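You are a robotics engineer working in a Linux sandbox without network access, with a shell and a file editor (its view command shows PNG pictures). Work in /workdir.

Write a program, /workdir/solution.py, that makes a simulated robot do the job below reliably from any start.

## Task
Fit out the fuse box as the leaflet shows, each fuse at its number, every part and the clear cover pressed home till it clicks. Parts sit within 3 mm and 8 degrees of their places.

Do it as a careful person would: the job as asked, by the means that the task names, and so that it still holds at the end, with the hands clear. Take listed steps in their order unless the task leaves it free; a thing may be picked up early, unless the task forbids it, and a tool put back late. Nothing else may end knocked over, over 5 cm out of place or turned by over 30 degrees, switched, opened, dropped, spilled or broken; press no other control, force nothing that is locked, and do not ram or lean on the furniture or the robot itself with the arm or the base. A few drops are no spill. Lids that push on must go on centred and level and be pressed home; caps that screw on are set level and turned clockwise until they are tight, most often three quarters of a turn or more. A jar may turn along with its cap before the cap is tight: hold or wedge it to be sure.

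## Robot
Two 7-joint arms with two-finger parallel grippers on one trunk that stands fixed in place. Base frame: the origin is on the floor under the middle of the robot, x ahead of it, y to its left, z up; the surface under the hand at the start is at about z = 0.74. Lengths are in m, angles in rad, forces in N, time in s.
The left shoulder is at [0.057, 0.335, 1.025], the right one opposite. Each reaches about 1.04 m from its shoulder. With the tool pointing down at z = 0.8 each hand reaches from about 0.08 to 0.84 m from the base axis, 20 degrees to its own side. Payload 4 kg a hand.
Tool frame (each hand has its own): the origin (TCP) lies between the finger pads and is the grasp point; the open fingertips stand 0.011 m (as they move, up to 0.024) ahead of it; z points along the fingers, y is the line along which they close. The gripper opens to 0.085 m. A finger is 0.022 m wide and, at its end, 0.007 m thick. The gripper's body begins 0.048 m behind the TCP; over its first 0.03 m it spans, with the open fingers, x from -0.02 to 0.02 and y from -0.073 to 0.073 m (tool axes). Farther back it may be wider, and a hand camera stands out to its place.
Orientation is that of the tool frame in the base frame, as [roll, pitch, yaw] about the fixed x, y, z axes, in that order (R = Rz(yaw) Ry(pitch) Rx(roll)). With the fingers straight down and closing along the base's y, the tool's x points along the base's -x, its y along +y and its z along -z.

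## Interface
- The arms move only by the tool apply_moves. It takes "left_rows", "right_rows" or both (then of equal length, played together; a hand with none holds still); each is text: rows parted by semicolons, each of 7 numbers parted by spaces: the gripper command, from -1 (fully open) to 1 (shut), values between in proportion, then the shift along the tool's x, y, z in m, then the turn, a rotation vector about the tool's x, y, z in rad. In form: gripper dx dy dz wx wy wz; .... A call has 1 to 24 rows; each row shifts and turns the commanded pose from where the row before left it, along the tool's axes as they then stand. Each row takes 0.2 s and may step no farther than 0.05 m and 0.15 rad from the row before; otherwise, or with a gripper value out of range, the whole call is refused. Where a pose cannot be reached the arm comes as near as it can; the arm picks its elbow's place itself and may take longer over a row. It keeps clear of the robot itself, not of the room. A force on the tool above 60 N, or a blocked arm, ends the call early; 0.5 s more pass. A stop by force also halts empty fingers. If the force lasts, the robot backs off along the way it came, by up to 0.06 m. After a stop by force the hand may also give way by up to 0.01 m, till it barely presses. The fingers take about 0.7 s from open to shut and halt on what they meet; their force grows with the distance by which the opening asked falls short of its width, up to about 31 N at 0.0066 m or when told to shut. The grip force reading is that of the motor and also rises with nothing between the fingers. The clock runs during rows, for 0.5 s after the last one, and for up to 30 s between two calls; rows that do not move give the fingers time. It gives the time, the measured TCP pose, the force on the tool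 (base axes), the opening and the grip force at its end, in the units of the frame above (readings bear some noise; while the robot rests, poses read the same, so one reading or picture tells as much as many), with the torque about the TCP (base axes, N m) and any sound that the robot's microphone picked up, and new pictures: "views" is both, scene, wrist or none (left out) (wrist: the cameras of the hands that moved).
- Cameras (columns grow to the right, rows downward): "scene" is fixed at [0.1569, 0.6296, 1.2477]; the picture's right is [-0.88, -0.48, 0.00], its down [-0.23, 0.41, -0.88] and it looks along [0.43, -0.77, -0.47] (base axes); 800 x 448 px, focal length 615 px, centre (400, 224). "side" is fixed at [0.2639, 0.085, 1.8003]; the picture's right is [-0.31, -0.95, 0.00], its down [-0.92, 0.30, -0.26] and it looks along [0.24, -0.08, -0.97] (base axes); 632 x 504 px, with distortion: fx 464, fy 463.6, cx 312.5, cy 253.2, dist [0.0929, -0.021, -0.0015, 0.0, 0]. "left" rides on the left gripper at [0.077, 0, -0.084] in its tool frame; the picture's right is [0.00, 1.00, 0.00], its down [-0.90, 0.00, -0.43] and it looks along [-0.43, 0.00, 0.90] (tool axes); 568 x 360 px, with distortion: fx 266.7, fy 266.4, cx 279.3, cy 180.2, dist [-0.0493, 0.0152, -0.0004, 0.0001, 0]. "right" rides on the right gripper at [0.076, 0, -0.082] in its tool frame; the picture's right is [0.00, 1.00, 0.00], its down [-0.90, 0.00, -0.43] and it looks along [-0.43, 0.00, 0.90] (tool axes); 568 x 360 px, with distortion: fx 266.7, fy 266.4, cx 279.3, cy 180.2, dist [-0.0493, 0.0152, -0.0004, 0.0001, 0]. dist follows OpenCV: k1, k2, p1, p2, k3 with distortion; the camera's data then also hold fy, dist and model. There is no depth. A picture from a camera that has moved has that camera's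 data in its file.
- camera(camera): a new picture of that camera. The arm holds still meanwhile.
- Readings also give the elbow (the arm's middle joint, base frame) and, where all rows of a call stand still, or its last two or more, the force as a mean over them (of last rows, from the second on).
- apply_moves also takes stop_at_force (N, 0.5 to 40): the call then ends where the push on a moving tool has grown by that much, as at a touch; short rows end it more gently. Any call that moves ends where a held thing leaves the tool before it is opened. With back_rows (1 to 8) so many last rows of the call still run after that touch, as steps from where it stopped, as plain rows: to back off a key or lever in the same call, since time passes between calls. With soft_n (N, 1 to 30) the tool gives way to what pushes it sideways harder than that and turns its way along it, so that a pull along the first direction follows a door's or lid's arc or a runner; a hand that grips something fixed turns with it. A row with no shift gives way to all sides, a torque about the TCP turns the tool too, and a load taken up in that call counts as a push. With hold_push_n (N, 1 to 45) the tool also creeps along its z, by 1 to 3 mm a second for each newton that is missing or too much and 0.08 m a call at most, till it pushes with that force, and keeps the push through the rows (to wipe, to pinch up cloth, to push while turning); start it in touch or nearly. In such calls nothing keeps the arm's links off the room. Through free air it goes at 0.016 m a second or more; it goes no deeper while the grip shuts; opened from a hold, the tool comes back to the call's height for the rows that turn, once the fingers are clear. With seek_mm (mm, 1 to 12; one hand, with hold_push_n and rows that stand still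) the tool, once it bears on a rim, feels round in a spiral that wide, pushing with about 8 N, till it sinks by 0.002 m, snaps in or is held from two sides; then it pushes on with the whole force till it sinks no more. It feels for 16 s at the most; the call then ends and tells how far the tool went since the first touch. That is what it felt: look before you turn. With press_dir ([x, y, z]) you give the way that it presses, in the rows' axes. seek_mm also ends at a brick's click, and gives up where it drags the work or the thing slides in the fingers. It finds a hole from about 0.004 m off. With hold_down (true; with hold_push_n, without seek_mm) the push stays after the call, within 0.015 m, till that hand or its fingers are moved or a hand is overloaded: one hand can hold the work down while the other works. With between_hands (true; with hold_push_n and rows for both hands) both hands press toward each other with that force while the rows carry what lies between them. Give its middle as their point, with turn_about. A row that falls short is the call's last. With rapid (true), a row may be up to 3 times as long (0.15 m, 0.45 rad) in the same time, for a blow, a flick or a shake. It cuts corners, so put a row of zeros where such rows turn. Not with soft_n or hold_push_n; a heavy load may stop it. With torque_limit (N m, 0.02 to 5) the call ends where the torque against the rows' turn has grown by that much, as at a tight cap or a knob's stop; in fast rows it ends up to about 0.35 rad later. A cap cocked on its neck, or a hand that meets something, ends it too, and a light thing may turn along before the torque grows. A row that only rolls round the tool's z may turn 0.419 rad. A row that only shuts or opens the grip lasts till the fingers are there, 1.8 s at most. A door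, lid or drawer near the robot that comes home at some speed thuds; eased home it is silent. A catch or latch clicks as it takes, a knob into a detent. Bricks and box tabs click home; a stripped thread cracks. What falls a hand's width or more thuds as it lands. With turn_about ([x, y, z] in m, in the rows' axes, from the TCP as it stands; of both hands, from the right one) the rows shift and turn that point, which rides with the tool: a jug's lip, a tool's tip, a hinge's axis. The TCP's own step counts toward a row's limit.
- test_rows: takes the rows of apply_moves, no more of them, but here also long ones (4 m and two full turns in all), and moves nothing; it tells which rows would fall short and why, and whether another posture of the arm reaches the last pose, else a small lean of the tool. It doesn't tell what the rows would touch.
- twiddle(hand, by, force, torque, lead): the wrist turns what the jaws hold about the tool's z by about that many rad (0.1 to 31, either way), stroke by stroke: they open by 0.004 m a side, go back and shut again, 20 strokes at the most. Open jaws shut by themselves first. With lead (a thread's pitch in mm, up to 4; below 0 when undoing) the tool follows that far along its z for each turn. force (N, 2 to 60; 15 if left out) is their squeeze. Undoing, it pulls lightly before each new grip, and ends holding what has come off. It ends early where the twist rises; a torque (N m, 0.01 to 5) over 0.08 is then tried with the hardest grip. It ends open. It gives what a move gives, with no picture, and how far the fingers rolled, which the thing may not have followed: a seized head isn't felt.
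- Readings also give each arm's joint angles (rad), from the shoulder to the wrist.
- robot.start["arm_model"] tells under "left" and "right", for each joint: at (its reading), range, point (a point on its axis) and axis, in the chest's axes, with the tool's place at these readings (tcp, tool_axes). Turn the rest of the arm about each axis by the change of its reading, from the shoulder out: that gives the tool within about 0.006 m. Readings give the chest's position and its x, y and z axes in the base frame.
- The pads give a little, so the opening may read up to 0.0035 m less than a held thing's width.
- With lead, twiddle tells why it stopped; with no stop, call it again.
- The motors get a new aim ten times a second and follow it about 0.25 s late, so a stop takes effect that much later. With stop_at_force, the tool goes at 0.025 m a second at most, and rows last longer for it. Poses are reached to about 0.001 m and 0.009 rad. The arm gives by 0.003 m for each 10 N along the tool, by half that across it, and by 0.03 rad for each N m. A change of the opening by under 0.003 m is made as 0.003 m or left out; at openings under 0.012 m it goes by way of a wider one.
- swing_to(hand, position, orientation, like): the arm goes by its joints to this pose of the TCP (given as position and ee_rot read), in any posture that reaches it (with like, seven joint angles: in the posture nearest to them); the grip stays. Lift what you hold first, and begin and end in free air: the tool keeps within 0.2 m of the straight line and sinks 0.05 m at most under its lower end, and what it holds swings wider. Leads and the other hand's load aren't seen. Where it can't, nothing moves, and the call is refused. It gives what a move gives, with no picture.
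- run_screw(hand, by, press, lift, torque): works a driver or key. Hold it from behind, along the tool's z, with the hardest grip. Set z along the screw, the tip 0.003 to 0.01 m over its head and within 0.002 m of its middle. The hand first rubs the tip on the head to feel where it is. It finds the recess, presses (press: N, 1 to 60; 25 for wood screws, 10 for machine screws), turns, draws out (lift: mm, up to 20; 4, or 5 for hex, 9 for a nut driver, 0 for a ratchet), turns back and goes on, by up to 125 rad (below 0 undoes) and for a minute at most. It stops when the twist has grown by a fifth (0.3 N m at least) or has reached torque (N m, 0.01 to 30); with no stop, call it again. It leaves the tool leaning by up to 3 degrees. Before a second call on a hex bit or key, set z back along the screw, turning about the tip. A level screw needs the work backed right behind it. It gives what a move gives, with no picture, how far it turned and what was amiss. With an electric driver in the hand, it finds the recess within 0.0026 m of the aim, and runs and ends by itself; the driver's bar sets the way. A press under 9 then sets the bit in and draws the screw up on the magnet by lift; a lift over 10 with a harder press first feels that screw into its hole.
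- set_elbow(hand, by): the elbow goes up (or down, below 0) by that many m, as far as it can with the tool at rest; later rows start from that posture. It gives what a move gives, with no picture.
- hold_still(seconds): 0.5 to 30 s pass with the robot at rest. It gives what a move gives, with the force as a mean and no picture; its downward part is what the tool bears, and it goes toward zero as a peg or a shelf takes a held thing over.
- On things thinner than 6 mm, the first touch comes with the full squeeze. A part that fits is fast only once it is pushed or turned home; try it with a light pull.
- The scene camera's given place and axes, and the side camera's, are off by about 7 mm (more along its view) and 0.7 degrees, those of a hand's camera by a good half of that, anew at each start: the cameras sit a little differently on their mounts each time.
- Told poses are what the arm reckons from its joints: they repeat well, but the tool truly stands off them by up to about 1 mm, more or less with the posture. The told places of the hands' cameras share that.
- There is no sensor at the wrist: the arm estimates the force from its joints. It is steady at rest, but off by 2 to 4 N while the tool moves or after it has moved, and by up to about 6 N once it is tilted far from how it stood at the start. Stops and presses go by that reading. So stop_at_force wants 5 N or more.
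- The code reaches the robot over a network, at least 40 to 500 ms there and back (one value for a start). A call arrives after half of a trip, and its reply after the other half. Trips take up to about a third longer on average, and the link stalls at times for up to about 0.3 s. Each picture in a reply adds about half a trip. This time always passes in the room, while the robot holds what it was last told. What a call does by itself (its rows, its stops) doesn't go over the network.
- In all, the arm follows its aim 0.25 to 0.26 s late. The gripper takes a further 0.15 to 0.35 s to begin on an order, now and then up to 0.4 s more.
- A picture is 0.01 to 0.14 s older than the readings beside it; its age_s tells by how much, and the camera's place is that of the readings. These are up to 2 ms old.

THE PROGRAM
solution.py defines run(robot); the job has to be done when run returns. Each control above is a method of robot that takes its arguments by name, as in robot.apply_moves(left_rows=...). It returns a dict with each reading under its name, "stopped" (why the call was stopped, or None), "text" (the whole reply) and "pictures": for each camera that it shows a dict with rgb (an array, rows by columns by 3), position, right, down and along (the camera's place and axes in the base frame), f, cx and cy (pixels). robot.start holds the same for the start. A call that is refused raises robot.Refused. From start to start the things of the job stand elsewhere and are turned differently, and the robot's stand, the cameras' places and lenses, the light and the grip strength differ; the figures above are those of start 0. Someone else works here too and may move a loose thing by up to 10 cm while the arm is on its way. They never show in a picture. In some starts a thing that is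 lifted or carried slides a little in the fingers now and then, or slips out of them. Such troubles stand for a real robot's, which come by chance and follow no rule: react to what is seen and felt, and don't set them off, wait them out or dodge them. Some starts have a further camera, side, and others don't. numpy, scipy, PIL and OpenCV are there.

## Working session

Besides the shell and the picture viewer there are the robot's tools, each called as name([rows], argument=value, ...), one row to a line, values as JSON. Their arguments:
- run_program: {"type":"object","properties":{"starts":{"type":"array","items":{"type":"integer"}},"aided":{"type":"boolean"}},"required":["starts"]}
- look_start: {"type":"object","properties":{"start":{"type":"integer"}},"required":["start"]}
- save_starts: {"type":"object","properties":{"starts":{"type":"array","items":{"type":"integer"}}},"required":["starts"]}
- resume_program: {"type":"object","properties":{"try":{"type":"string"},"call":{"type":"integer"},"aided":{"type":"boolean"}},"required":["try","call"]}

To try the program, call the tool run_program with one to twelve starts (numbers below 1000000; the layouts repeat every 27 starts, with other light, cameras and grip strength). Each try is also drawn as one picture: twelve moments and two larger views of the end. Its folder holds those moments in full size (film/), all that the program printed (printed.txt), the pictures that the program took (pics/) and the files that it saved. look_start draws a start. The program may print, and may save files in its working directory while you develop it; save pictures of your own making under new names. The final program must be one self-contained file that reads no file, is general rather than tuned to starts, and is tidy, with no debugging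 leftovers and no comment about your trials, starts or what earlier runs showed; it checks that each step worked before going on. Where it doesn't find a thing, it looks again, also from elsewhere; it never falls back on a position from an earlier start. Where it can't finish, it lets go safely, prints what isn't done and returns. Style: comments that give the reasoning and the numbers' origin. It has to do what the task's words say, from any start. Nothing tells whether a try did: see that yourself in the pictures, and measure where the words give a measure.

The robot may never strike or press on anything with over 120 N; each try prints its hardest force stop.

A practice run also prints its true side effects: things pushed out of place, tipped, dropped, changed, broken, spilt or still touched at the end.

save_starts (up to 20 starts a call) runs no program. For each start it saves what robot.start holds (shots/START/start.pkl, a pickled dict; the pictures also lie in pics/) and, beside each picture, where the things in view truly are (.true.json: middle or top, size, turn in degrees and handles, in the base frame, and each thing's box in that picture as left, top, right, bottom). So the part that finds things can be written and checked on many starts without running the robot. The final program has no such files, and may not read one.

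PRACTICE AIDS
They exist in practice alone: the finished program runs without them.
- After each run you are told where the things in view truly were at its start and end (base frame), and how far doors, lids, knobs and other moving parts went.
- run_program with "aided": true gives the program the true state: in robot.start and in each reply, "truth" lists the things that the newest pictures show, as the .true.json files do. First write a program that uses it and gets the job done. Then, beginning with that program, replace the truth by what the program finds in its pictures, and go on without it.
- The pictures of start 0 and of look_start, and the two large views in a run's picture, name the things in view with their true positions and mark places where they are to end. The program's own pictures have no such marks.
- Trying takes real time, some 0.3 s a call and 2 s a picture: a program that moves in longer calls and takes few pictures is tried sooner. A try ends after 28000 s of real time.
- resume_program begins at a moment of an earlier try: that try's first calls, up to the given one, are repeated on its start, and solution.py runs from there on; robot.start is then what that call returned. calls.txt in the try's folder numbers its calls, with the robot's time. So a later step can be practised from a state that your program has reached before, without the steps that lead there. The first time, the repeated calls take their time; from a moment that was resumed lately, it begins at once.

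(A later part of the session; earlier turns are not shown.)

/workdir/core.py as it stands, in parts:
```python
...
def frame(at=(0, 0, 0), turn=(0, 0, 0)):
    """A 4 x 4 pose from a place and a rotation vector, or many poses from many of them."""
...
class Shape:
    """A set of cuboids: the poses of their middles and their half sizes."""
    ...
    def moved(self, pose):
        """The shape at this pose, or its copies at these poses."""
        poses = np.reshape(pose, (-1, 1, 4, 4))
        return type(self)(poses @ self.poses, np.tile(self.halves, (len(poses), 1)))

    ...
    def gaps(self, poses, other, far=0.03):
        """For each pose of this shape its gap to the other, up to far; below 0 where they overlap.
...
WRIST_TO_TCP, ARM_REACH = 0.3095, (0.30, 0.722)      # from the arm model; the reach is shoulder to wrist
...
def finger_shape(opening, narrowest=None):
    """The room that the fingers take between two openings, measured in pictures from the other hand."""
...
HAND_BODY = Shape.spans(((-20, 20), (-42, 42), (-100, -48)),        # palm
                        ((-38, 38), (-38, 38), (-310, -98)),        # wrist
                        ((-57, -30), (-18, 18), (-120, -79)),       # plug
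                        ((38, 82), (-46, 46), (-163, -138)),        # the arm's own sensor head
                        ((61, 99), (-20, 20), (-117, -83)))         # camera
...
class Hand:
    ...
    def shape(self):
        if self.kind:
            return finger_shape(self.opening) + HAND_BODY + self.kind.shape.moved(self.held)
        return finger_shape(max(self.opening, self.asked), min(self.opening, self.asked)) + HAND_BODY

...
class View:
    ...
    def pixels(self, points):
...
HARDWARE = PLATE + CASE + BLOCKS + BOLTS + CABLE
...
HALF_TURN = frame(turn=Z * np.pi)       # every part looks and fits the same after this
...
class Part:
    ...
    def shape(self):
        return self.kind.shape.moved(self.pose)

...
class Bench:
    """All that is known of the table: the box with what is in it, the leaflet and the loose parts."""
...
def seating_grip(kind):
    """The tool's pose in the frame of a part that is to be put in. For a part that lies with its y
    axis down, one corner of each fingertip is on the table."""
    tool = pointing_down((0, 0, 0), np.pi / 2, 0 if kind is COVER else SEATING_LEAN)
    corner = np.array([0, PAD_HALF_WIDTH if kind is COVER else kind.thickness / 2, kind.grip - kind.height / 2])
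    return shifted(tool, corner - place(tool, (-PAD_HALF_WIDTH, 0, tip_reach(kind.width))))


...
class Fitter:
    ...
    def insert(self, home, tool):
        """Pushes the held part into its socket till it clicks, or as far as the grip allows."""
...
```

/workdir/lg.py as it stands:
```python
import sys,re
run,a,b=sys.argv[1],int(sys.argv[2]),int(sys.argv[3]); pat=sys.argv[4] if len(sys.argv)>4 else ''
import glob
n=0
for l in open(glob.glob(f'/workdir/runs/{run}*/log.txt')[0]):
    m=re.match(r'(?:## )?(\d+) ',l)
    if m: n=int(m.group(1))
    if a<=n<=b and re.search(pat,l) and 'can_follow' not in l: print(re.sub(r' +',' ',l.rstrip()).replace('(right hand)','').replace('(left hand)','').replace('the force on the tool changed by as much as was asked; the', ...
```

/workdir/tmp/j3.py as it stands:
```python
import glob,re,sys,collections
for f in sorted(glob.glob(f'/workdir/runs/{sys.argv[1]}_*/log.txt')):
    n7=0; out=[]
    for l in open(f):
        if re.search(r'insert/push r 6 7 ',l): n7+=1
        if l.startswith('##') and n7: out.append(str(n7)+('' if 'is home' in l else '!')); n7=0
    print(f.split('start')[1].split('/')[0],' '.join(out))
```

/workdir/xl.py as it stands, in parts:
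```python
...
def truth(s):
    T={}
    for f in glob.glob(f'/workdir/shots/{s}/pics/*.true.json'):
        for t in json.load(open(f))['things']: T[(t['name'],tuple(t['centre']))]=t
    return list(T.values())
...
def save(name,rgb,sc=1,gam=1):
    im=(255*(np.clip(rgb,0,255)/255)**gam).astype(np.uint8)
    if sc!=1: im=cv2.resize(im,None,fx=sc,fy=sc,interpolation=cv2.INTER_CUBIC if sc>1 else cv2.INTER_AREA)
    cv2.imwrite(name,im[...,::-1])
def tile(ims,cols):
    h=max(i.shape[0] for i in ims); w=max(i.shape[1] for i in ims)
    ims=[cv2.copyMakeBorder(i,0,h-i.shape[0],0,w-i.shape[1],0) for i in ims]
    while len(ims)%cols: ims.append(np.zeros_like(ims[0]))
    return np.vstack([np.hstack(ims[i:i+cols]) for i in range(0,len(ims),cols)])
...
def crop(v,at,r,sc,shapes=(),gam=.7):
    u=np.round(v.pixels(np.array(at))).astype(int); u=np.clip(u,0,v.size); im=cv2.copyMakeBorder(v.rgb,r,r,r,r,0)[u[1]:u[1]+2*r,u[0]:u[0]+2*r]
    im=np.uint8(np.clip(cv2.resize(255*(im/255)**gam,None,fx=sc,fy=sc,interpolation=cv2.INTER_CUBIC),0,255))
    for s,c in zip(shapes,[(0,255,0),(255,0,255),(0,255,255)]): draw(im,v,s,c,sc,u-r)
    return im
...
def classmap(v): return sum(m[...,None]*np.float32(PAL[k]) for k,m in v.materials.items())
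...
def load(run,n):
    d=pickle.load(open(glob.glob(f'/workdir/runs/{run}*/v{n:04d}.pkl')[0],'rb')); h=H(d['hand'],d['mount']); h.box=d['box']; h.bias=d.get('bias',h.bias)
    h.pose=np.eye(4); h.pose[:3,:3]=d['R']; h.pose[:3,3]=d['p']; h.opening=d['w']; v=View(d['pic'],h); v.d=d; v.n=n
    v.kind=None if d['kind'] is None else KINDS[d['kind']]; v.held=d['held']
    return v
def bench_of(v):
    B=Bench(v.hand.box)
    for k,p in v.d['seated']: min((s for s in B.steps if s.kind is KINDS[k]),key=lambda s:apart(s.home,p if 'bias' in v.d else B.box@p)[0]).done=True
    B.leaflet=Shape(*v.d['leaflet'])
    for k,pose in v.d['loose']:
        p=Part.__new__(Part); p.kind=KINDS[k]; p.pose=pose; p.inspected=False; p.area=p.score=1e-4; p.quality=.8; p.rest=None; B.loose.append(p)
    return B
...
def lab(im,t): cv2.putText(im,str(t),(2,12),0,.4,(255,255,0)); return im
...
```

```bash
cd /workdir; python lg.py 037_start105 115 210 | cut -c1-200
```

```text
115 151s fetch/take/draw_up r 1 14 [774.4 -59.2 776.5] w32.8 F [ 1. -1. 1.]
116 152s fetch/take/draw_up/rise r 2 [773.5 -59.3 810. ] w32.8 F [1. 0. 0.]
118 157s fetch/lay_down/first_reached r 16 [524.8 -5.2 839.6] w32.8 F [ 1. -0. -0.] [ 0.2 1. -0.8 1.1 0.4 1.3 1.6] el 1.24
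119 158s fetch/lay_down/first_reached r 4 [473.3 5.6 796.7] w32.8 F [ 0. -1. 0.] [ 0.2 1.1 -0.9 1.2 0.5 1.3 1.9] el 1.21
120 159s fetch/lay_down r 1 [474.7 3.7 772. ] w32.8 F [ 1. -2. -1.]
121 161s fetch/lay_down/touch_down r 6 6 [473.6 4.3 766. ] w32.8 F [ 1. -2. 1.] in row 6 : TOUCH
122 162s fetch/lay_down/let_go r 1 [473.6 4.3 766. ] w41.1 F [ 1. -2. 0.]
123 163s fetch/lay_down/let_go/rise r 3 [473.8 4.7 820.6] w40.8 F [-0. 0. -1.]
124 fetch/lay_down look
 new black relay [467.8 2.2 747.6] flat head -14 cant 0 q 0.92 cr 0
126 168s pick/appr r 12 [450.6 -64.6 789.9] w34.0 F [ 1. -1. 1.] [-0.7 1.4 -1. 2.2 0.2 -0.2 1.4] el 1.10
127 169s pick/approach r 1 [451.2 -63.8 788.9] w34.0 F [ 1. -2. 1.]
128 pick/approach look
 track True black relay [467.2 1.3 747.6] flat head -14 cant 0 q 0.92 cr 0 moved [-0.6 -0.9 0. ] 0.0
 chosen axis 0 off 0 lean 60 tilt -0 open 34 tiplow 740.6 aside -2 at [462.1 -18.9 761.8]
129 170s pick r 2 [462.7 -18.8 767.4] w34.0 F [ 1. -3. 1.]
130 172s pick/touch_down r 6 6 [461.7 -19.9 761. ] w34.0 F [ 1. -2. 2.] in row 6 : TOUCH
131 173s pick/take r 1 [461.9 -20. 761.5] w22.4 F [ 2. -2. 3.]
132 175s pick/take/draw_up r 1 14 [460.8 -18.9 772.8] w22.4 F [ 1. -1. -0.]
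133 176s pick/take/draw_up/rise r 2 [461.4 -19.6 806.5] w22.4 F [ 0. -1. 1.]
135 180s insert/first_reached r 16 [481.9 52.3 836.4] w22.4 F [ 1. -1. 1.] foot [-110.2 38.7 33.4] [ 0.3 0.7 -0.2 1.8 -1. 0.5 -0.4] el 1.34
136 181s insert/first_reached r 6 [487.1 73.1 844.3] w22.4 F [ 0. -1. -0.] foot [-109.9 54.8 38.6] [ 0.6 0.7 0.1 1.7 -0.9 0.7 -1.4] el 1.34
138 183s insert r 4 [664.7 72.8 844.3] w22.4 F [ 0. -2. 0.] foot [67.5 55.2 38.6] [ 0.5 1. 0.2 0.9 -0.8 1.1 -1.6] el 1.23
139 184s insert r 3 [664.5 74.4 819. ] w22.4 F [ 2. -1. 1.] foot [67.2 56.8 13.3]
140 185s insert r 1 [664.7 73.4 818.5] w22.4 F [ 1. -0. 1.] foot [67.6 55.3 12.6]
141 187s insert/push r 6 7 [665.4 74. 813.9] w22.4 F [ 1. -2. 6.] foot [68.5 56.2 8.1]
142 189s insert/push r 6 20 [665. 73.5 811.8] w22.4 F [-2. -4. 21.] foot [68.5 56.1 6.2]
143 192s insert/wiggle/push r 13 20 [664.7 73.3 808. ] w22.4 F [ 1. -0. 21.] foot [68.1 56.1 2.5] heard: snap
144 193s let_go r 1 [664.7 73.2 807.9] w30.4 F [ 1. -1. 0.]
145 194s let_go/rise r 2 [663.2 73.1 825.5] w30.4 F [ 1. -2. 1.]
147 199s press/first_reached/park r 14 [ 434.3 -499.5 985.7] w0.0 F [ 0. -1. -1.] [-0.2 0.3 0.3 1.7 -0.1 1.1 0.1] el 1.43
## 147 t=199 cpu=32 real=321 black relay: the arm cannot reach it to press it
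149 202s locate/survey_view l 10 [642.1 87.5 934.7] w85.2 F [0. 3. 1.] [ 0.3 0.6 -0.2 1.4 0.5 0.8 -0.8] el 1.36
150 locate/survey_view look
152 205s locate/survey_view l 3 [577.8 -1. 934.1] w85.2 F [0. 3. 2.] [ 0.6 0.6 -0.2 1.4 0.5 0.8 -1. ] el 1.37
153 locate/survey_view look
155 208s locate/survey_view l 3 [718.4 -0.8 936.3] w85.2 F [-1. 3. 0.] [ 0.5 0.9 -0.2 0.9 0.4 1.1 -0.7] el 1.28
156 locate/survey_view look
158 210s locate/survey_view l 6 [576.7 199.4 935.5] w85.2 F [-1. 3. 1.] [ 0.1 0.4 -0.3 1.8 0.4 0.6 -0.6] el 1.41
159 locate/survey_view look
 grips right 16 1.0 axis 0 off 0 lean 0 tilt 0 open 34 tiplow 741.4 aside 0 0.1s
 grips left 16 2.6 axis 0 off 0 lean 20 tilt 0 open 34 tiplow 741.3 aside -0 0.1s
161 214s fetch/appr/park l 8 [432.5 498.3 986.8] w85.2 F [-1. 3. 0.] [-0.6 0.3 -0.2 1.7 0.1 1.1 -0.1] el 1.43
163 216s fetch/appr r 5 [ 454. -342.8 820.5] w34.0 F [1. 0. 0.] [ 0.1 0.5 0.2 2. -0.2 0.6 -0.3] el 1.39
164 217s fetch/approach r 1 [ 456.3 -342.4 819.4] w34.0 F [ 1. -0. 0.]
165 fetch/approach look
 track True black relay [ 457.2 -342.1 747.7] flat head 61 cant 0 q 0.80 cr 0 moved [ 1.1 -0.3 -0. ] 0.2
 chosen axis 0 off 0 lean 0 tilt -0 open 34 tiplow 741.4 aside 0 at [ 457.2 -342.1 764.7]
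166 219s fetch r 1 [ 456.3 -342. 788.6] w34.0 F [1. 0. 1.]
167 222s fetch/touch_down r 15 6 [ 457.8 -342. 763.3] w34.0 F [ 1. -1. 2.] in row 15 : TOUCH
168 224s fetch/take r 1 [ 457.8 -342.2 764.2] w22.8 F [ 0. -2. 3.]
169 225s fetch/take/draw_up r 1 14 [ 457.2 -342.1 775.2] w22.8 F [ 1. -1. -1.]
170 226s fetch/take/draw_up/rise r 2 [ 457.6 -341.9 808.9] w22.8 F [ 0. -1. -0.]
172 230s fetch/lay_down/first_reached r 12 [468.6 3.6 793.6] w22.8 F [ 0. -1. 1.] [ 1. 0.8 0.6 1.5 -0.5 0.9 -2.1] el 1.30
173 230s fetch/lay_down r 1 [466. 0.5 769.8] w22.8 F [-0. 0. 0.]
174 232s fetch/lay_down/touch_down r 6 6 [466.8 1.4 764.4] w22.8 F [ 1. -0. 0.] in row 5 : TOUCH
175 233s fetch/lay_down/let_go r 1 [466.8 1.4 764.3] w31.3 F [ 1. -0. -0.]
176 234s fetch/lay_down/let_go/rise r 3 [466.2 2.2 819.3] w31.3 F [ 0. -1. -1.]
177 fetch/lay_down look
 new black relay [467.6 3.1 747.6] flat head -16 cant 0 q 0.91 cr 0
179 239s locate/survey_view r 16 [467.5 -18.9 895.1] w85.2 F [0. 0. 1.] [ 0.4 0.6 -0.2 1.7 -0.2 0.8 0. ] el 1.38
180 241s locate/survey_view r 8 [467.2 -29.3 932.4] w85.2 F [0. 0. 1.] [-0. 0.6 -0.6 1.7 -0.1 0.7 1.1] el 1.38
181 locate/survey_view look
 new black relay [ 476. -185.9 751.2] free head -38 cant 90 q 0.65 cr 0
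183 246s pick/appr r 15 [448.5 -63.1 789.2] w33.7 F [ 0. -0. 2.] [-0.6 1.3 -0.9 2.2 0.5 -0.3 1.1] el 1.12
184 247s pick/approach r 1 [448.6 -63.3 788.9] w33.7 F [ 0. -0. 2.]
185 pick/approach look
 track True black relay [467.5 2.8 747.6] flat head -15 cant 0 q 0.91 cr 0 moved [-0.1 -0.3 -0. ] 0.6
 chosen axis 0 off 0 lean 60 tilt -0 open 34 tiplow 740.6 aside -2 at [462. -17.3 761.8]
186 248s pick r 2 [462.1 -17.4 768.6] w33.7 F [ 0. -0. 1.]
187 250s pick/touch_down r 6 6 [462.7 -17.2 760.9] w33.7 F [ 1. -1. 2.] in row 6 : TOUCH
188 251s pick/take r 1 [462.5 -17.2 761.4] w22.4 F [ 1. -0. 3.]
189 252s pick/take/draw_up r 1 14 [461.6 -17.3 772.3] w22.4 F [ 0. -0. 0.]
190 253s pick/take/draw_up/rise r 2 [461.6 -17.2 806.8] w22.4 F [-1. -0. 1.]
192 257s insert/first_reached r 16 [482.1 52.8 836.2] w22.4 F [ 1. -2. -0.] foot [-110.1 39.1 34.6] [ 0.2 0.7 -0.4 1.8 -0.9 0.4 -0.5] el 1.33
193 259s insert/first_reached r 5 [486.3 74. 843.1] w22.4 F [ 0. -1. -0.] foot [-110.9 55.5 38.6] [ 0.6 0.7 0.1 1.7 -0.8 0.7 -1.4] el 1.34
195 261s insert r 4 [665.7 73. 844.3] w22.4 F [-0. -1. 0.] foot [68.4 55.3 39.9] [ 0.5 1. 0.2 0.9 -0.7 1.1 -1.6] el 1.23
196 262s insert r 3 [666.8 74.3 839.2] w22.4 F [-6. -7. 27.] foot [69.8 57. 35. ]
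197 263s insert r 1 [667.2 79.5 826.3] w22.8 F [-3. -2. 34.] foot [70.5 62.6 22.3]
198 265s insert/push r 6 7 [666. 78.3 826.8] w22.8 F [4. 4. 7.] foot [69.3 60.6 22.4]
199 267s insert/push r 6 20 [665.5 78.1 826.6] w22.8 F [ 3. 3. 18.] foot [69. 60.6 22.3]
200 270s insert/wiggle/push r 13 20 [665.1 78.2 826.5] w22.8 F [ 2. 3. 21.] foot [68.6 60.9 22.3]
201 271s insert/rise r 2 [665.3 78.5 826.7] w22.8 F [ 2. 2. 11.] foot [68.5 60.8 22.3]
202 273s insert r 5 [484.8 69.9 835.5] w22.8 F [0. 0. 0.] foot [-112.8 51. 30.9]
## 202 t=273 cpu=37 real=439 black relay: it does not go in
204 278s lay_down/first_reached r 16 [467. 3.3 801.5] w22.8 F [-0. 0. 1.] [-0.4 1.2 -1. 2.1 -0. -0.2 0.7] el 1.18
205 280s lay_down/first_reached r 5 [461.2 -17.4 793.1] w22.8 F [ 0. -0. 2.] [-0.5 1.3 -1. 2.2 0.4 -0.3 1.1] el 1.13
206 281s lay_down r 1 [461.3 -17.9 766.5] w22.8 F [-0. -1. 2.]
207 282s lay_down/touch_down r 5 6 [461.2 -17.2 762.3] w22.8 F [ 0. -1. 3.] in row 5 : TOUCH
208 284s lay_down/let_go r 1 [461.2 -17.2 762.3] w31.6 F [ 0. -1. 2.]
209 285s lay_down/let_go/rise r 3 [461.6 -17.5 817.3] w31.6 F [ 0. -0. 1.]
210 lay_down look
 new black relay [463.8 -9.5 747.6] flat head -14 cant 0 q 0.94 cr 0
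```

```bash
cd /workdir; grep -n "def press" -A26 old/src_035/h_work.py; python lg.py 037_start107 1330 1400 | cut -c1-200 | head -60
```

```text
360:    def press(self, kind, home):
361-        """Presses on the part's top with the shut fingertips, harder if it hasn't clicked or isn't down.
362-        Gives how much higher than at home the top was felt."""
363-        hand = self.right
364-        tool = pointing_down(place(home, Z * kind.height / 2) + Z * tip_reach(0), turn_of(self.bench.box)[2] + np.pi / 2)
365-        hand.asked = 0
366-        for force in (16, 30, 30):
367-            hand.move(*sweep(hand.pose, shifted(tool, Z * 0.025)))
368-            hand.move(shifted(tool, Z * 6 * MM))
369-            hand.push(force)
370-            excess = hand.pose[2, 3] - tool[2, 3]
371-            hand.rise(0.045)
372-            if hand.clicked and excess < DOWN:
373-                break
374-        return excess
375-
376-    def take_back(self, kind, tool, held):
377-        """Takes hold of the part again as it was held, and draws it out of its socket."""
378-        hand = self.right
379-        hand.asked = kind.width + 2 * 4 * MM
380-        hand.move(*sweep(hand.pose, shifted(tool, Z * 0.04)))
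381-        hand.move(tool, step=4 * MM, stop_at_force=7)
382-        hand.move(opening=0)
383-        if abs(hand.opening - kind.width) < 3 * MM:
384-            hand.kind, hand.held = kind, held
385-            hand.draw_up(0.05)
386-        else:
1330 2226s press/rise r 2 [580.6 -16. 878.6] w0.0 F [ 1. -1. -1.]
## 1330 t=2226 cpu=191 real=3094 igniter is home
 grips left 16 2.4 axis 0 off 18 lean 0 tilt 0 open 32 tiplow 741.1 aside 0 0.4s
 grips right 16 4.6 axis 0 off 18 lean 20 tilt 0 open 35 tiplow 741.4 aside -4 0.3s
1332 2230s fetch/appr/park r 11 [ 431.4 -499. 987.8] w0.0 F [ 2. -0. -1.] [-0.8 0.3 -0.5 1.7 0.2 1.2 -0.2] el 1.42
1333 2232s fetch/appr/park/untwist r swing_to [ 433.9 -500.3 986.1] w0.0 F [ 2. -1. -1.] [-0.4 0.3 0. 1.7 -0. 1.1 0. ] el 1.43
1335 2237s fetch/appr l 16 [605.4 204. 872.9] w32.3 F [-2. 0. -2.] [-0.1 0.8 -0.6 1.3 0.5 1.1 1.2] el 1.31
1336 2239s fetch/appr l 7 [678. 73.9 821.1] w32.3 F [-0. -1. -4.] [ 0.2 1.2 -0.7 0.8 0.7 1.4 2.1] el 1.19
1337 2240s fetch/approach l 1 [679.8 73.2 822.6] w32.3 F [-1. 0. -3.]
1338 fetch/approach look
 track True diode [680.3 73.8 745.3] flat head -53 cant 0 q 0.88 cr 0 moved [ 0.3 0.2 -0. ] 0.7
 chosen axis 0 off 18 lean 0 tilt -0 open 32 tiplow 741.1 aside 0 at [679.7 73.9 766.9]
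1339 2242s fetch l 1 [679.2 74.5 785.4] w32.3 F [-1. -1. -4.]
1340 2245s fetch/touch_down l 13 6 [679.7 73.2 763.3] w32.3 F [-2. -1. -1.]
1341 2247s fetch/take l 1 [680.2 73.6 764.3] w18.9 F [-2. -0. -0.]
1342 2248s fetch/take/draw_up l 1 14 [680.3 73.4 774.8] w18.9 F [-1. -0. -2.]
1343 2249s fetch/take/draw_up/rise l 2 [680.1 73.3 809.1] w18.9 F [-0. -1. -4.]
1345 2253s fetch/lay_down/first_reached l 11 [415.6 133. 795.3] w18.9 F [-1. 0. -4.] [ 0.2 0.7 -0.5 2. 0.5 0.6 0.9] el 1.36
1346 2254s fetch/lay_down l 1 [416.9 132.9 772. ] w18.9 F [-2. -0. -1.]
1347 2256s fetch/lay_down/touch_down l 6 6 [415.7 132.6 764.3] w18.9 F [-2. -1. -2.] in row 6 : TOUCH c
1348 2257s fetch/lay_down/let_go l 1 [415.9 132.6 764.3] w27.3 F [-2. -1. -2.]
1349 2259s fetch/lay_down/let_go/rise l 3 [416.3 132.4 819.4] w27.5 F [0. 2. 0.]
1350 fetch/lay_down look
 new diode [416.1 133.3 745.3] flat head -13 cant 0 q 0.93 cr 0
1352 2265s pick/appr/park l 16 [435.8 498.6 988.8] w27.5 F [-1. -2. -2.] [-0.4 0.3 0. 1.7 -0. 1.1 0. ] el 1.43
1354 2269s pick/appr r 16 [401. 68.9 827.4] w30.0 F [ 2. -1. -0.] [ 0.4 0.7 -0.6 1.8 0.6 0.6 0.1] el 1.34
1355 2271s pick/appr r 6 [400.4 68. 789.7] w30.0 F [-1. -3. -1.] [ 0.1 1.1 -0.5 2.3 0.7 -0.8 0.5] el 1.23
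1356 2272s pick/approach r 1 [400.5 67.9 789.2] w30.0 F [-1. -3. -1.]
1357 pick/approach look
 track True diode [416.6 131.6 745.3] flat head -15 cant 0 q 0.93 cr 0 moved [ 0.4 -1.7 0. ] 1.0
 chosen axis 0 off 0 lean 60 tilt -0 open 30 tiplow 740.3 aside -5 at [411.8 113.1 761.7]
1358 2275s pick r 2 [411.9 113.8 768. ] w30.0 F [ 1. -4. 1.]
1359 2277s pick/touch_down r 6 6 [412.6 112.6 761.4] w30.0 F [ 0. -3. 2.] in row 6 : TOUCH
1360 2279s pick/take r 1 [412.5 112.6 761.9] w18.5 F [ 0. -4. 2.]
1361 2280s pick/take/draw_up r 1 14 [412.2 113.1 773.8] w18.5 F [ 1. -4. -0.]
1362 2281s pick/take/draw_up/rise r 2 [412. 112.7 806.8] w18.5 F [ 1. -4. -1.]
1364 2285s insert/first_reached/park r 14 [ 432.2 -500.9 984.9] w18.5 F [ 0. 0. -2.] foot [-111.9 -633.2 181.6] [-1.1 0.5 -0.9 1.7 0.4 1.2 -0.4] el 1.41
1365 2289s insert/first_reached/park/untwist r swing_to [ 434.2 -500.2 986.5] w18.5 F [ 1. 1. -2.] foot [-110.1 -632.6 183.2] [-0.4 0.3 -0. 1.7 0. 1.1 -0. ] el 1.43
## 1365 t=2289 cpu=193 real=3163 diode: the arm cannot reach the socket
1367 2293s lay_down/first_reached r 16 [408.5 85.1 830.4] w18.5 F [ 2. -1. -1.] [ 0.4 0.8 -0.6 1.7 0.6 0.6 0. ] el 1.33
1368 2296s lay_down/first_reached r 6 [411.2 82.9 792.4] w18.5 F [-0. -3. 0.] [ 0.2 1.1 -0.5 2.2 0.6 -0.8 0.4] el 1.23
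1369 2297s lay_down r 1 [411.6 83.4 766.2] w18.5 F [-0. -2. 1.]
1370 2298s lay_down/touch_down r 5 6 [411.5 84.2 762.4] w18.5 F [-1. -3. 1.] in row 5 : TOUCH
1371 2300s lay_down/let_go r 1 [410.9 83.2 762.3] w26.5 F [-0. -3. 2.]
1372 2302s lay_down/let_go/rise r 3 [410.8 83.5 817.4] w26.5 F [ 0. -4. -0.]
1373 lay_down look
 new diode [416.2 104.5 745.3] flat head -14 cant 0 q 0.92 cr 0
1375 2304s pick/appr r 2 [399.9 39.4 789.3] w30.4 F [-0. -2. -0.] [ 0.1 1.1 -0.4 2.3 0.7 -0.9 0.5] el 1.23
1376 2305s pick/approach r 1 [400.1 40.1 788.8] w30.4 F [-1. -4. -1.]
1377 pick/approach look
 track True diode [416.2 103.6 745.3] flat head -14 cant 0 q 0.92 cr 0 moved [-0. -0.9 0. ] 0.1
 chosen axis 0 off 0 lean 60 tilt -0 open 30 tiplow 740.3 aside -5 at [411.5 85. 761.7]
1378 2307s pick r 2 [411. 85. 767.1] w30.4 F [-0. -4. 0.]
1379 2309s pick/touch_down r 6 6 [411.8 84.9 761.5] w30.4 F [ 0. -4. 2.] in row 6 : TOUCH
1380 2311s pick/take r 1 [412. 84.9 761.9] w18.5 F [ 1. -3. 3.]
1381 2312s pick/take/draw_up r 1 14 [411.3 84.7 772.7] w18.5 F [ 0. -4. -1.]
1382 2313s pick/take/draw_up/rise r 2 [410.5 85.4 807.7] w18.5 F [-1. -4. -1.]
1384 2317s insert/first_reached/park r 14 [ 432. -499.3 988.5] w18.5 F [ 1. 0. -3.] foot [-112.4 -631.5 185.5] [-1.1 0.5 -1.1 1.7 0.5 1.2 -0.5] el 1.40
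1385 2321s insert/first_reached/park/untwist r swing_to [ 433.9 -500.6 986.6] w18.5 F [-1. 0. -1.] foot [-110.4 -632.8 183.6] [-0.4 0.3 0. 1.7 -0. 1.1 0. ] el 1.43
## 1385 t=2321 cpu=195 real=3206 diode: the arm cannot reach the socket
```

```bash
cd /workdir; python lg.py 037_start103 255 330 'inspected|track|new|gone|##' | cut -c1-200; python tmp/j3.py 037 | head -30
```

```text
## 262 t=377 cpu=55 real=592 white relay is home
 track False black relay [ 839.3 -254.3 747.5] flat head -26 cant 0 q 0.87 cr 0 moved [-0.6 -3.9 0. ] 13.0
## 266 t=380 cpu=56 real=598 black relay: it does not lie as was thought
 inspected black relay -> black relay [ 839.1 -252. 747.5] flat head -14 cant 0 q 0.89 cr 0
 track False black relay [ 840.4 -254.5 747.5] flat head -29 cant 0 q 0.89 cr 0 moved [ 1.3 -2.5 -0. ] 15.1
## 283 t=402 cpu=60 real=631 black relay: it does not lie as was thought
 inspected black relay -> black relay [ 839.3 -251.9 747.5] flat head -14 cant 0 q 0.89 cr 0
 track False black relay [ 839.8 -253.7 747.5] flat head -28 cant 0 q 0.89 cr 0 moved [ 0.5 -1.9 -0. ] 13.8
## 305 t=440 cpu=64 real=680 black relay: it does not lie as was thought
 inspected black relay -> black relay [ 839. -251.7 747.5] flat head -14 cant 0 q 0.89 cr 0
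 track False black relay [ 839.6 -254.5 747.5] flat head -28 cant 0 q 0.89 cr 0 moved [ 0.5 -2.8 0. ] 14.0
## 327 t=478 cpu=67 real=728 black relay: it does not lie as was thought
103 1 1 1 1 1 1 1 1 1 1 1 1 1 1 1 1
105 1! 1! 3! 4! 1! 1! 1! 1! 1! 4! 1! 2! 1! 1! 3! 2! 1! 1! 1! 1 1 1 1 1 1 1
106 1 1 1 1 1 1 1 1 1 1 1 1 1 1 1 1
107 1! 2! 1! 1! 1! 1! 1! 2! 4! 1! 1! 1 1 1
```

```bash
cd /workdir; python tmp/j3.py 034; grep -l "heard:.*pop" runs/03[3457]*/log.txt; grep "heard:.*pop" runs/03[3457]*/log.txt | cut -c1-220; grep -n "def way_in" -A14 old/src_035/h_work.py;  grep -n "def insert" -A22 old/src_035/h_work.py
```

```text
55 1 1 1 1 1 1 3 1 1 1 1 1 1 1 1 1
56 1 1 1 1 1 1 4! 1 1 1 1 1 1 1 1 1 1
58 1 1 1 1 1 3 1 1 2 2 2! 1 1 1 1
60 1 1 1 1 1 1 3 1 1 1 1 1 1 1 1 1
61 1 1 1 1 1 1 4! 4! 4! 4! 2 1 1 1 1 1 1 1 1 1
62 1 1 1 1 1 1 4! 4! 3! 4 1 1 1 1 1 1 1 4! 1 1
63 1 1 1 1 1 1 4! 3 1 1 1 1 1 1 1 1 1
64 1 1 1 1 1 1 4! 4! 4! 4 1 1 1 1 1 1 1 1 1
68 1 1 1 1 1 1 4! 4! 4! 2 1 1 1 1 1 1 1 1 1
74 1 1 1 1 1 1 4! 4! 4! 4! 4! 4! 2 1 1 1 1 1 1 1 1 1
77 1 1 1 1 1 1 2 1 1 1 1 1 1
80 1 1 1 1 1 1 1 1 1 1 1 1 1 1 1 1
runs/035_start100/log.txt
runs/035_start96/log.txt
runs/035_start97/log.txt
runs/035_start98/log.txt
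runs/035_start100/log.txt:1650 2667s persist/insert/rise r 2 [542.7  -2.8 812.9] w19.5 F [-1.  4. -0.] foot [ -3.7 -52.1  15.7] heard: pop  
runs/035_start96/log.txt:1528 2115s persist/insert r 1 [595.5 -39.3 813.3] w19.6 F [-1.  0.  4.] foot [ -1.7 -40.3  16.2] heard: pop  
runs/035_start97/log.txt:1395 2369s persist/insert r 4 [486.8 -23.6 838.5] w19.6 F [-3. -0. -2.] foot [-110.6   25.6   41. ] heard: pop  
runs/035_start97/log.txt:1689 2858s persist/insert r 4 [487.5 -39.3 839.8] w19.6 F [ 0.  1. -1.] foot [-109.7    9.8   42. ] heard: pop  
runs/035_start98/log.txt:1059 1816s persist/insert r 1 [548.  -23.8 813.2] w19.7 F [ 2. -1.  5.] foot [ 1.5 24.3 16.3] heard: pop  
runs/035_start98/log.txt:1416 2429s persist/insert r 4 [437.2 -87.4 835.5] w19.7 F [ 2. -3. -2.] foot [-108.9  -39.2   37.9] heard: pop  
runs/035_start98/log.txt:1522 2607s persist/insert/rise r 2 [ 545.7 -102.2  814.4] w19.7 F [ 1.  2. -0.] foot [ -0.7 -53.7  17. ] heard: pop  
311:    def insert(self, home):
312-        """Pushes the held part into its socket till it clicks, or as far as the grip allows.
313-        Gives the tool's pose for the part at home."""
314-        hand, kind = self.right, self.right.kind
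315-        travel = 22 * MM if kind is COVER else kind.pin_length
316-        # Of the two ways round, the one with the camera to the right and toward the robot comes first.
317-        tools = sorted((pose @ inverse(hand.held) for pose in (home, home @ HALF_TURN)), key=lambda tool: tool[:2, 0].sum())
318-        shape = finger_shape(kind.width) + HAND_BODY.grown(4 * MM)
319-        tools = [tool for tool in tools if shape.gaps(tool, self.obstacles(hand))[0] > -3 * MM]
320-        # The part is turned upright before the box, where there is room.
321-        over, back = Z * (travel + 0.03), X * (self.bench.box[0, 3] - 0.11 - home[0, 3])
322-        number = self.first_reached(hand, [(shifted(tool, over + back), shifted(tool, over), tool) for tool in tools])
323-        if number is not None and kind in FUSES.values() and has_shifted(hand.look(), kind, hand.pose @ hand.held):
324-            raise Setback("it has shifted in the fingers")
325-        if number is None or self.first_reached(hand, [(shifted(tools[number], over), tools[number])]) is None:
326-            raise Setback("the arm cannot reach the socket")
327-        tool = tools[number]
328-
329-        def wiggle(force, turn=0):
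330-            middle = frame(home[:3, 3], Z * turn * DEG) @ shifted(hand.pose, -home[:3, 3])
331-            swing = np.minimum(2 * MM, kind.size / 6)      # a thin part would twist in the fingers
332-            hand.push(force, *[shifted(middle, swing * way) for way in compass(12)], middle)
333-
```

```bash
cd /workdir; cat > tmp/d1.py <<'E'
import sys; sys.path.insert(0,'/workdir')
from xl import *
box=frame((.547,.132,.771)); B=Bench(box)
for k,s in enumerate(B.steps):
    kind=s.kind; out=[]
    for home in (s.home,s.home@HALF_TURN):
        tool=home@seating_grip(kind); w=kind.width
        near=sum((t.kind.body.moved(t.home) for t in B.seated),Shape())
        g=lambda sh,o: sh.gaps(tool,o)[0]*1e3 if len(o.poses) else 99
        out.append(f"cam{'LR'[int(tool[1,0]<0)]} thin {g(finger_shape(w),near):.1f} thick {g(finger_shape(w,w-.01),near):.1f} hw {g(finger_shape(w),HARDWARE.moved(box)):.1f} body {g(HAND_BODY,near):.0f} span {np.linalg.norm(tool[:3,3]-tool[:3,2]*WRIST_TO_TCP-(0.057,-.335,1.025)):.3f}")
    print(kind.name.ljust(16),*out,sep=' | '); s.done=True
E
python tmp/d1.py
```

```text
black relay      | camR thin 99.0 thick 99.0 hw 2.6 body 99 span 0.663 | camL thin 99.0 thick 99.0 hw 2.6 body 99 span 0.890
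white relay      | camR thin 21.0 thick 20.9 hw 2.6 body 30 span 0.644 | camL thin 4.4 thick 4.2 hw 2.6 body 30 span 0.863
white relay      | camR thin 21.0 thick 20.9 hw 2.6 body 30 span 0.627 | camL thin 4.4 thick 4.2 hw 2.6 body 30 span 0.835
black relay      | camR thin 21.0 thick 20.9 hw 2.6 body 30 span 0.612 | camL thin 4.4 thick 4.2 hw 2.6 body 30 span 0.809
flasher          | camR thin 20.5 thick 20.2 hw 9.7 body 30 span 0.599 | camL thin 14.9 thick 14.9 hw 9.7 body 30 span 0.775
igniter          | camR thin 26.0 thick 25.1 hw 11.0 body 30 span 0.552 | camL thin 11.4 thick 10.0 hw 11.0 body 30 span 0.716
diode            | camR thin -7.5 thick -7.5 hw 5.3 body 19 span 0.530 | camL thin 11.0 thick 11.0 hw 5.3 body 30 span 0.731
green 30 A fuse  | camR thin 13.2 thick 13.2 hw 0.2 body 30 span 0.603 | camL thin 21.3 thick 21.1 hw 4.1 body 30 span 0.853
blue 15 A fuse   | camR thin 10.4 thick 10.3 hw 0.2 body 27 span 0.594 | camL thin -0.0 thick -5.0 hw 0.2 body 30 span 0.840
red 10 A fuse    | camR thin 10.4 thick 10.3 hw 0.2 body 14 span 0.585 | camL thin -0.0 thick -5.0 hw 0.2 body 30 span 0.827
orange 5 A fuse  | camR thin 10.4 thick 10.3 hw 0.2 body 7 span 0.577 | camL thin -0.0 thick -5.0 hw 0.2 body 30 span 0.814
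yellow 20 A fuse | camR thin 10.4 thick 10.3 hw 0.2 body 7 span 0.568 | camL thin -0.0 thick -5.0 hw 0.2 body 30 span 0.801
red 10 A fuse    | camR thin 10.2 thick 10.2 hw 0.2 body 12 span 0.561 | camL thin -0.0 thick -5.0 hw 0.2 body 30 span 0.789
purple 3 A fuse  | camR thin 10.2 thick 10.2 hw 0.2 body 20 span 0.553 | camL thin -0.0 thick -5.0 hw 0.2 body 30 span 0.776
blue 15 A fuse   | camR thin 5.3 thick 5.3 hw 4.1 body 23 span 0.546 | camL thin -0.0 thick -5.0 hw 0.2 body 30 span 0.764
cover            | camR thin 5.7 thick 0.7 hw 8.5 body 30 span 0.683 | camL thin 5.7 thick 0.7 hw 8.5 body 30 span 0.683
```

```bash
cd /workdir; python tmp/j3.py 035; cat > tmp/d2.py <<'E'
import sys; sys.path.insert(0,'/workdir')
from xl import *
for s in range(27):
    T=truth(s); b=[t for t in T if 'box' in t['name'] or 'block' in t['name']]
    print(s,[(t['name'],t['centre']) for t in b][:2])
m=pickle.load(open('/workdir/runs/036_start0/ik.pkl','rb')); P=np.array(m['model']['right']['point']); print(P, np.linalg.norm(np.diff(P,axis=0),axis=1), np.linalg.norm(P[3]-P[1]), np.linalg.norm(P[5]-P[3]), m['model']['right']['range'])
E
python tmp/d2.py
```

```text
100 1 1 1 1 1 1 1 1 1 1 1 1 1 1 4! 1
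102 1 1 1 1 1 2! 2! 1 1 1 1
81 1 1 1 1 1 1! 1 1 1 1 1 1 1 1 2! 4! 3
84 1 1 1 1 1 1 1 1 1 1
86 1 1 1 1 2! 1 1 1 1 1 1 1 1 1 1 1
92 1 1 1 1 1 1 1 1 1 1
93 1! 1 1! 2! 4!
94 1
96 1 1 1 1 1 1 1 1 1 4! 1 1 1 2 2 1
97 4! 2 1 1 1 1 1 1 4! 3 4! 4! 4! 4! 4! 2!
98 1 1 1 1 1 1 1 1 1 4! 2 1 1 1 4! 1 4!
99 1 1 1 1
0 []
1 []
2 []
3 []
4 []
5 []
6 []
7 []
8 []
9 []
10 []
11 []
12 []
13 []
14 []
15 []
16 []
17 []
18 []
19 []
20 []
21 []
22 []
23 []
24 []
25 []
26 []
[[ 0.06 -0.33 -0.13]
 [ 0.06 -0.34  0.  ]
 [ 0.15 -0.37  0.18]
 [ 0.25 -0.4   0.37]
 [ 0.41 -0.28  0.35]
 [ 0.5  -0.21  0.34]
 [ 0.5  -0.21  0.18]] [0.13 0.21 0.21 0.21 0.11 0.17] 0.42083380330006764 0.3143925889711779 [[-3.05433, 3.05433], [-2.19911, 2.19911], [-3.05433, 3.05433], [0.03491, 2.53073], [-3.05433, 3.05433], [-2.04204, 2.04204], [-3.05433, 3.05433]]
```

```bash
cd /workdir; python lg.py 037_start103 262 420 'approach look|inspect look|chosen|grips|track' | cut -c1-200 | head -40; cat > tmp/d3.py <<'E'
import sys; sys.path.insert(0,'/workdir')
from xl import *
# usage: d3.py scale cols gamma run:n,n@x,y,z ...   crop round a place with the loose parts drawn
sc,cols,gam=float(sys.argv[1]),int(sys.argv[2]),float(sys.argv[3]); ims=[]
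for a in sys.argv[4:]:
    a,at=a.split('@'); at=np.array(eval(at))/1e3; run,ns=a.split(':')
    for n in ns.split(','):
        v=load(run,int(n)); B=bench_of(v); sh=[p.shape() for p in B.loose if np.linalg.norm(p.middle-at)<.03]
        ims.append(lab(crop(v,at,int(130/sc),sc,sh,gam=gam),f'{run[-3:]}:{v.n}'))
        u=np.round(v.pixels(at)).astype(int); r=int(130/sc); cm=cv2.copyMakeBorder(np.uint8(classmap(v)/255),r,r,r,r,0)[max(u[1],0):u[1]+2*r,max(u[0],0):u[0]+2*r]
        ims.append(cv2.resize(cm,None,fx=sc,fy=sc,interpolation=cv2.INTER_NEAREST))
save('tmp/a.png',tile(ims,cols))
E
grep -n "approach look" runs/037_start103/log.txt | sed -n 1,14p
```

```text
 grips right 16 5.6 axis 0 off 18 lean 40 tilt 0 open 41 tiplow 741.6 aside 4 0.1s
 grips left 0 [] 0.0s
266 fetch/approach look
 track False black relay [ 839.3 -254.3 747.5] flat head -26 cant 0 q 0.87 cr 0 moved [-0.6 -3.9 0. ] 13.0
271 locate/inspect look
274 locate/inspect look
278 locate/inspect look
 grips right 16 5.6 axis 0 off 18 lean 40 tilt 0 open 41 tiplow 741.6 aside 4 0.1s
 grips left 0 [] 0.0s
283 fetch/approach look
 track False black relay [ 840.4 -254.5 747.5] flat head -29 cant 0 q 0.89 cr 0 moved [ 1.3 -2.5 -0. ] 15.1
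293 locate/inspect look
296 locate/inspect look
300 locate/inspect look
 grips right 16 5.6 axis 0 off 18 lean 40 tilt -0 open 41 tiplow 741.6 aside 4 0.1s
 grips left 0 [] 0.0s
305 fetch/approach look
 track False black relay [ 839.8 -253.7 747.5] flat head -28 cant 0 q 0.89 cr 0 moved [ 0.5 -1.9 -0. ] 13.8
315 locate/inspect look
318 locate/inspect look
322 locate/inspect look
 grips right 16 5.6 axis 0 off 18 lean 40 tilt 0 open 41 tiplow 741.6 aside 4 0.1s
 grips left 0 [] 0.0s
327 fetch/approach look
 track False black relay [ 839.6 -254.5 747.5] flat head -28 cant 0 q 0.89 cr 0 moved [ 0.5 -2.8 0. ] 14.0
337 locate/inspect look
340 locate/inspect look
344 locate/inspect look
 grips right 16 5.6 axis 0 off 18 lean 40 tilt -0 open 41 tiplow 741.6 aside 4 0.1s
 grips left 0 [] 0.0s
349 fetch/approach look
 track False black relay [ 840.4 -253.9 747.5] flat head -29 cant 0 q 0.89 cr 0 moved [ 1.3 -2. -0. ] 14.7
359 locate/inspect look
362 locate/inspect look
366 locate/inspect look
 grips right 16 5.6 axis 0 off 18 lean 40 tilt 0 open 41 tiplow 741.6 aside 4 0.1s
 grips left 0 [] 0.0s
371 fetch/approach look
 track False black relay [ 839.5 -254.2 747.5] flat head -28 cant 0 q 0.89 cr 0 moved [ 0.3 -2.4 0. ] 13.8
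381 locate/inspect look
87:102 fetch/approach look 
105:119 pick/approach look 
132:145 fetch/approach look 
154:164 fetch/approach look 
170:181 pick/approach look 
197:207 fetch/approach look 
218:225 fetch/approach look 
233:241 pick/approach look 
259:266 fetch/approach look 
277:283 fetch/approach look 
299:305 fetch/approach look 
321:327 fetch/approach look 
343:349 fetch/approach look 
365:371 fetch/approach look 
```

```bash
cd /workdir; python tmp/d3.py 4 4 .8 037_start103:266,271,274,278@839,-252,747.5
```

```text
(no output)
```

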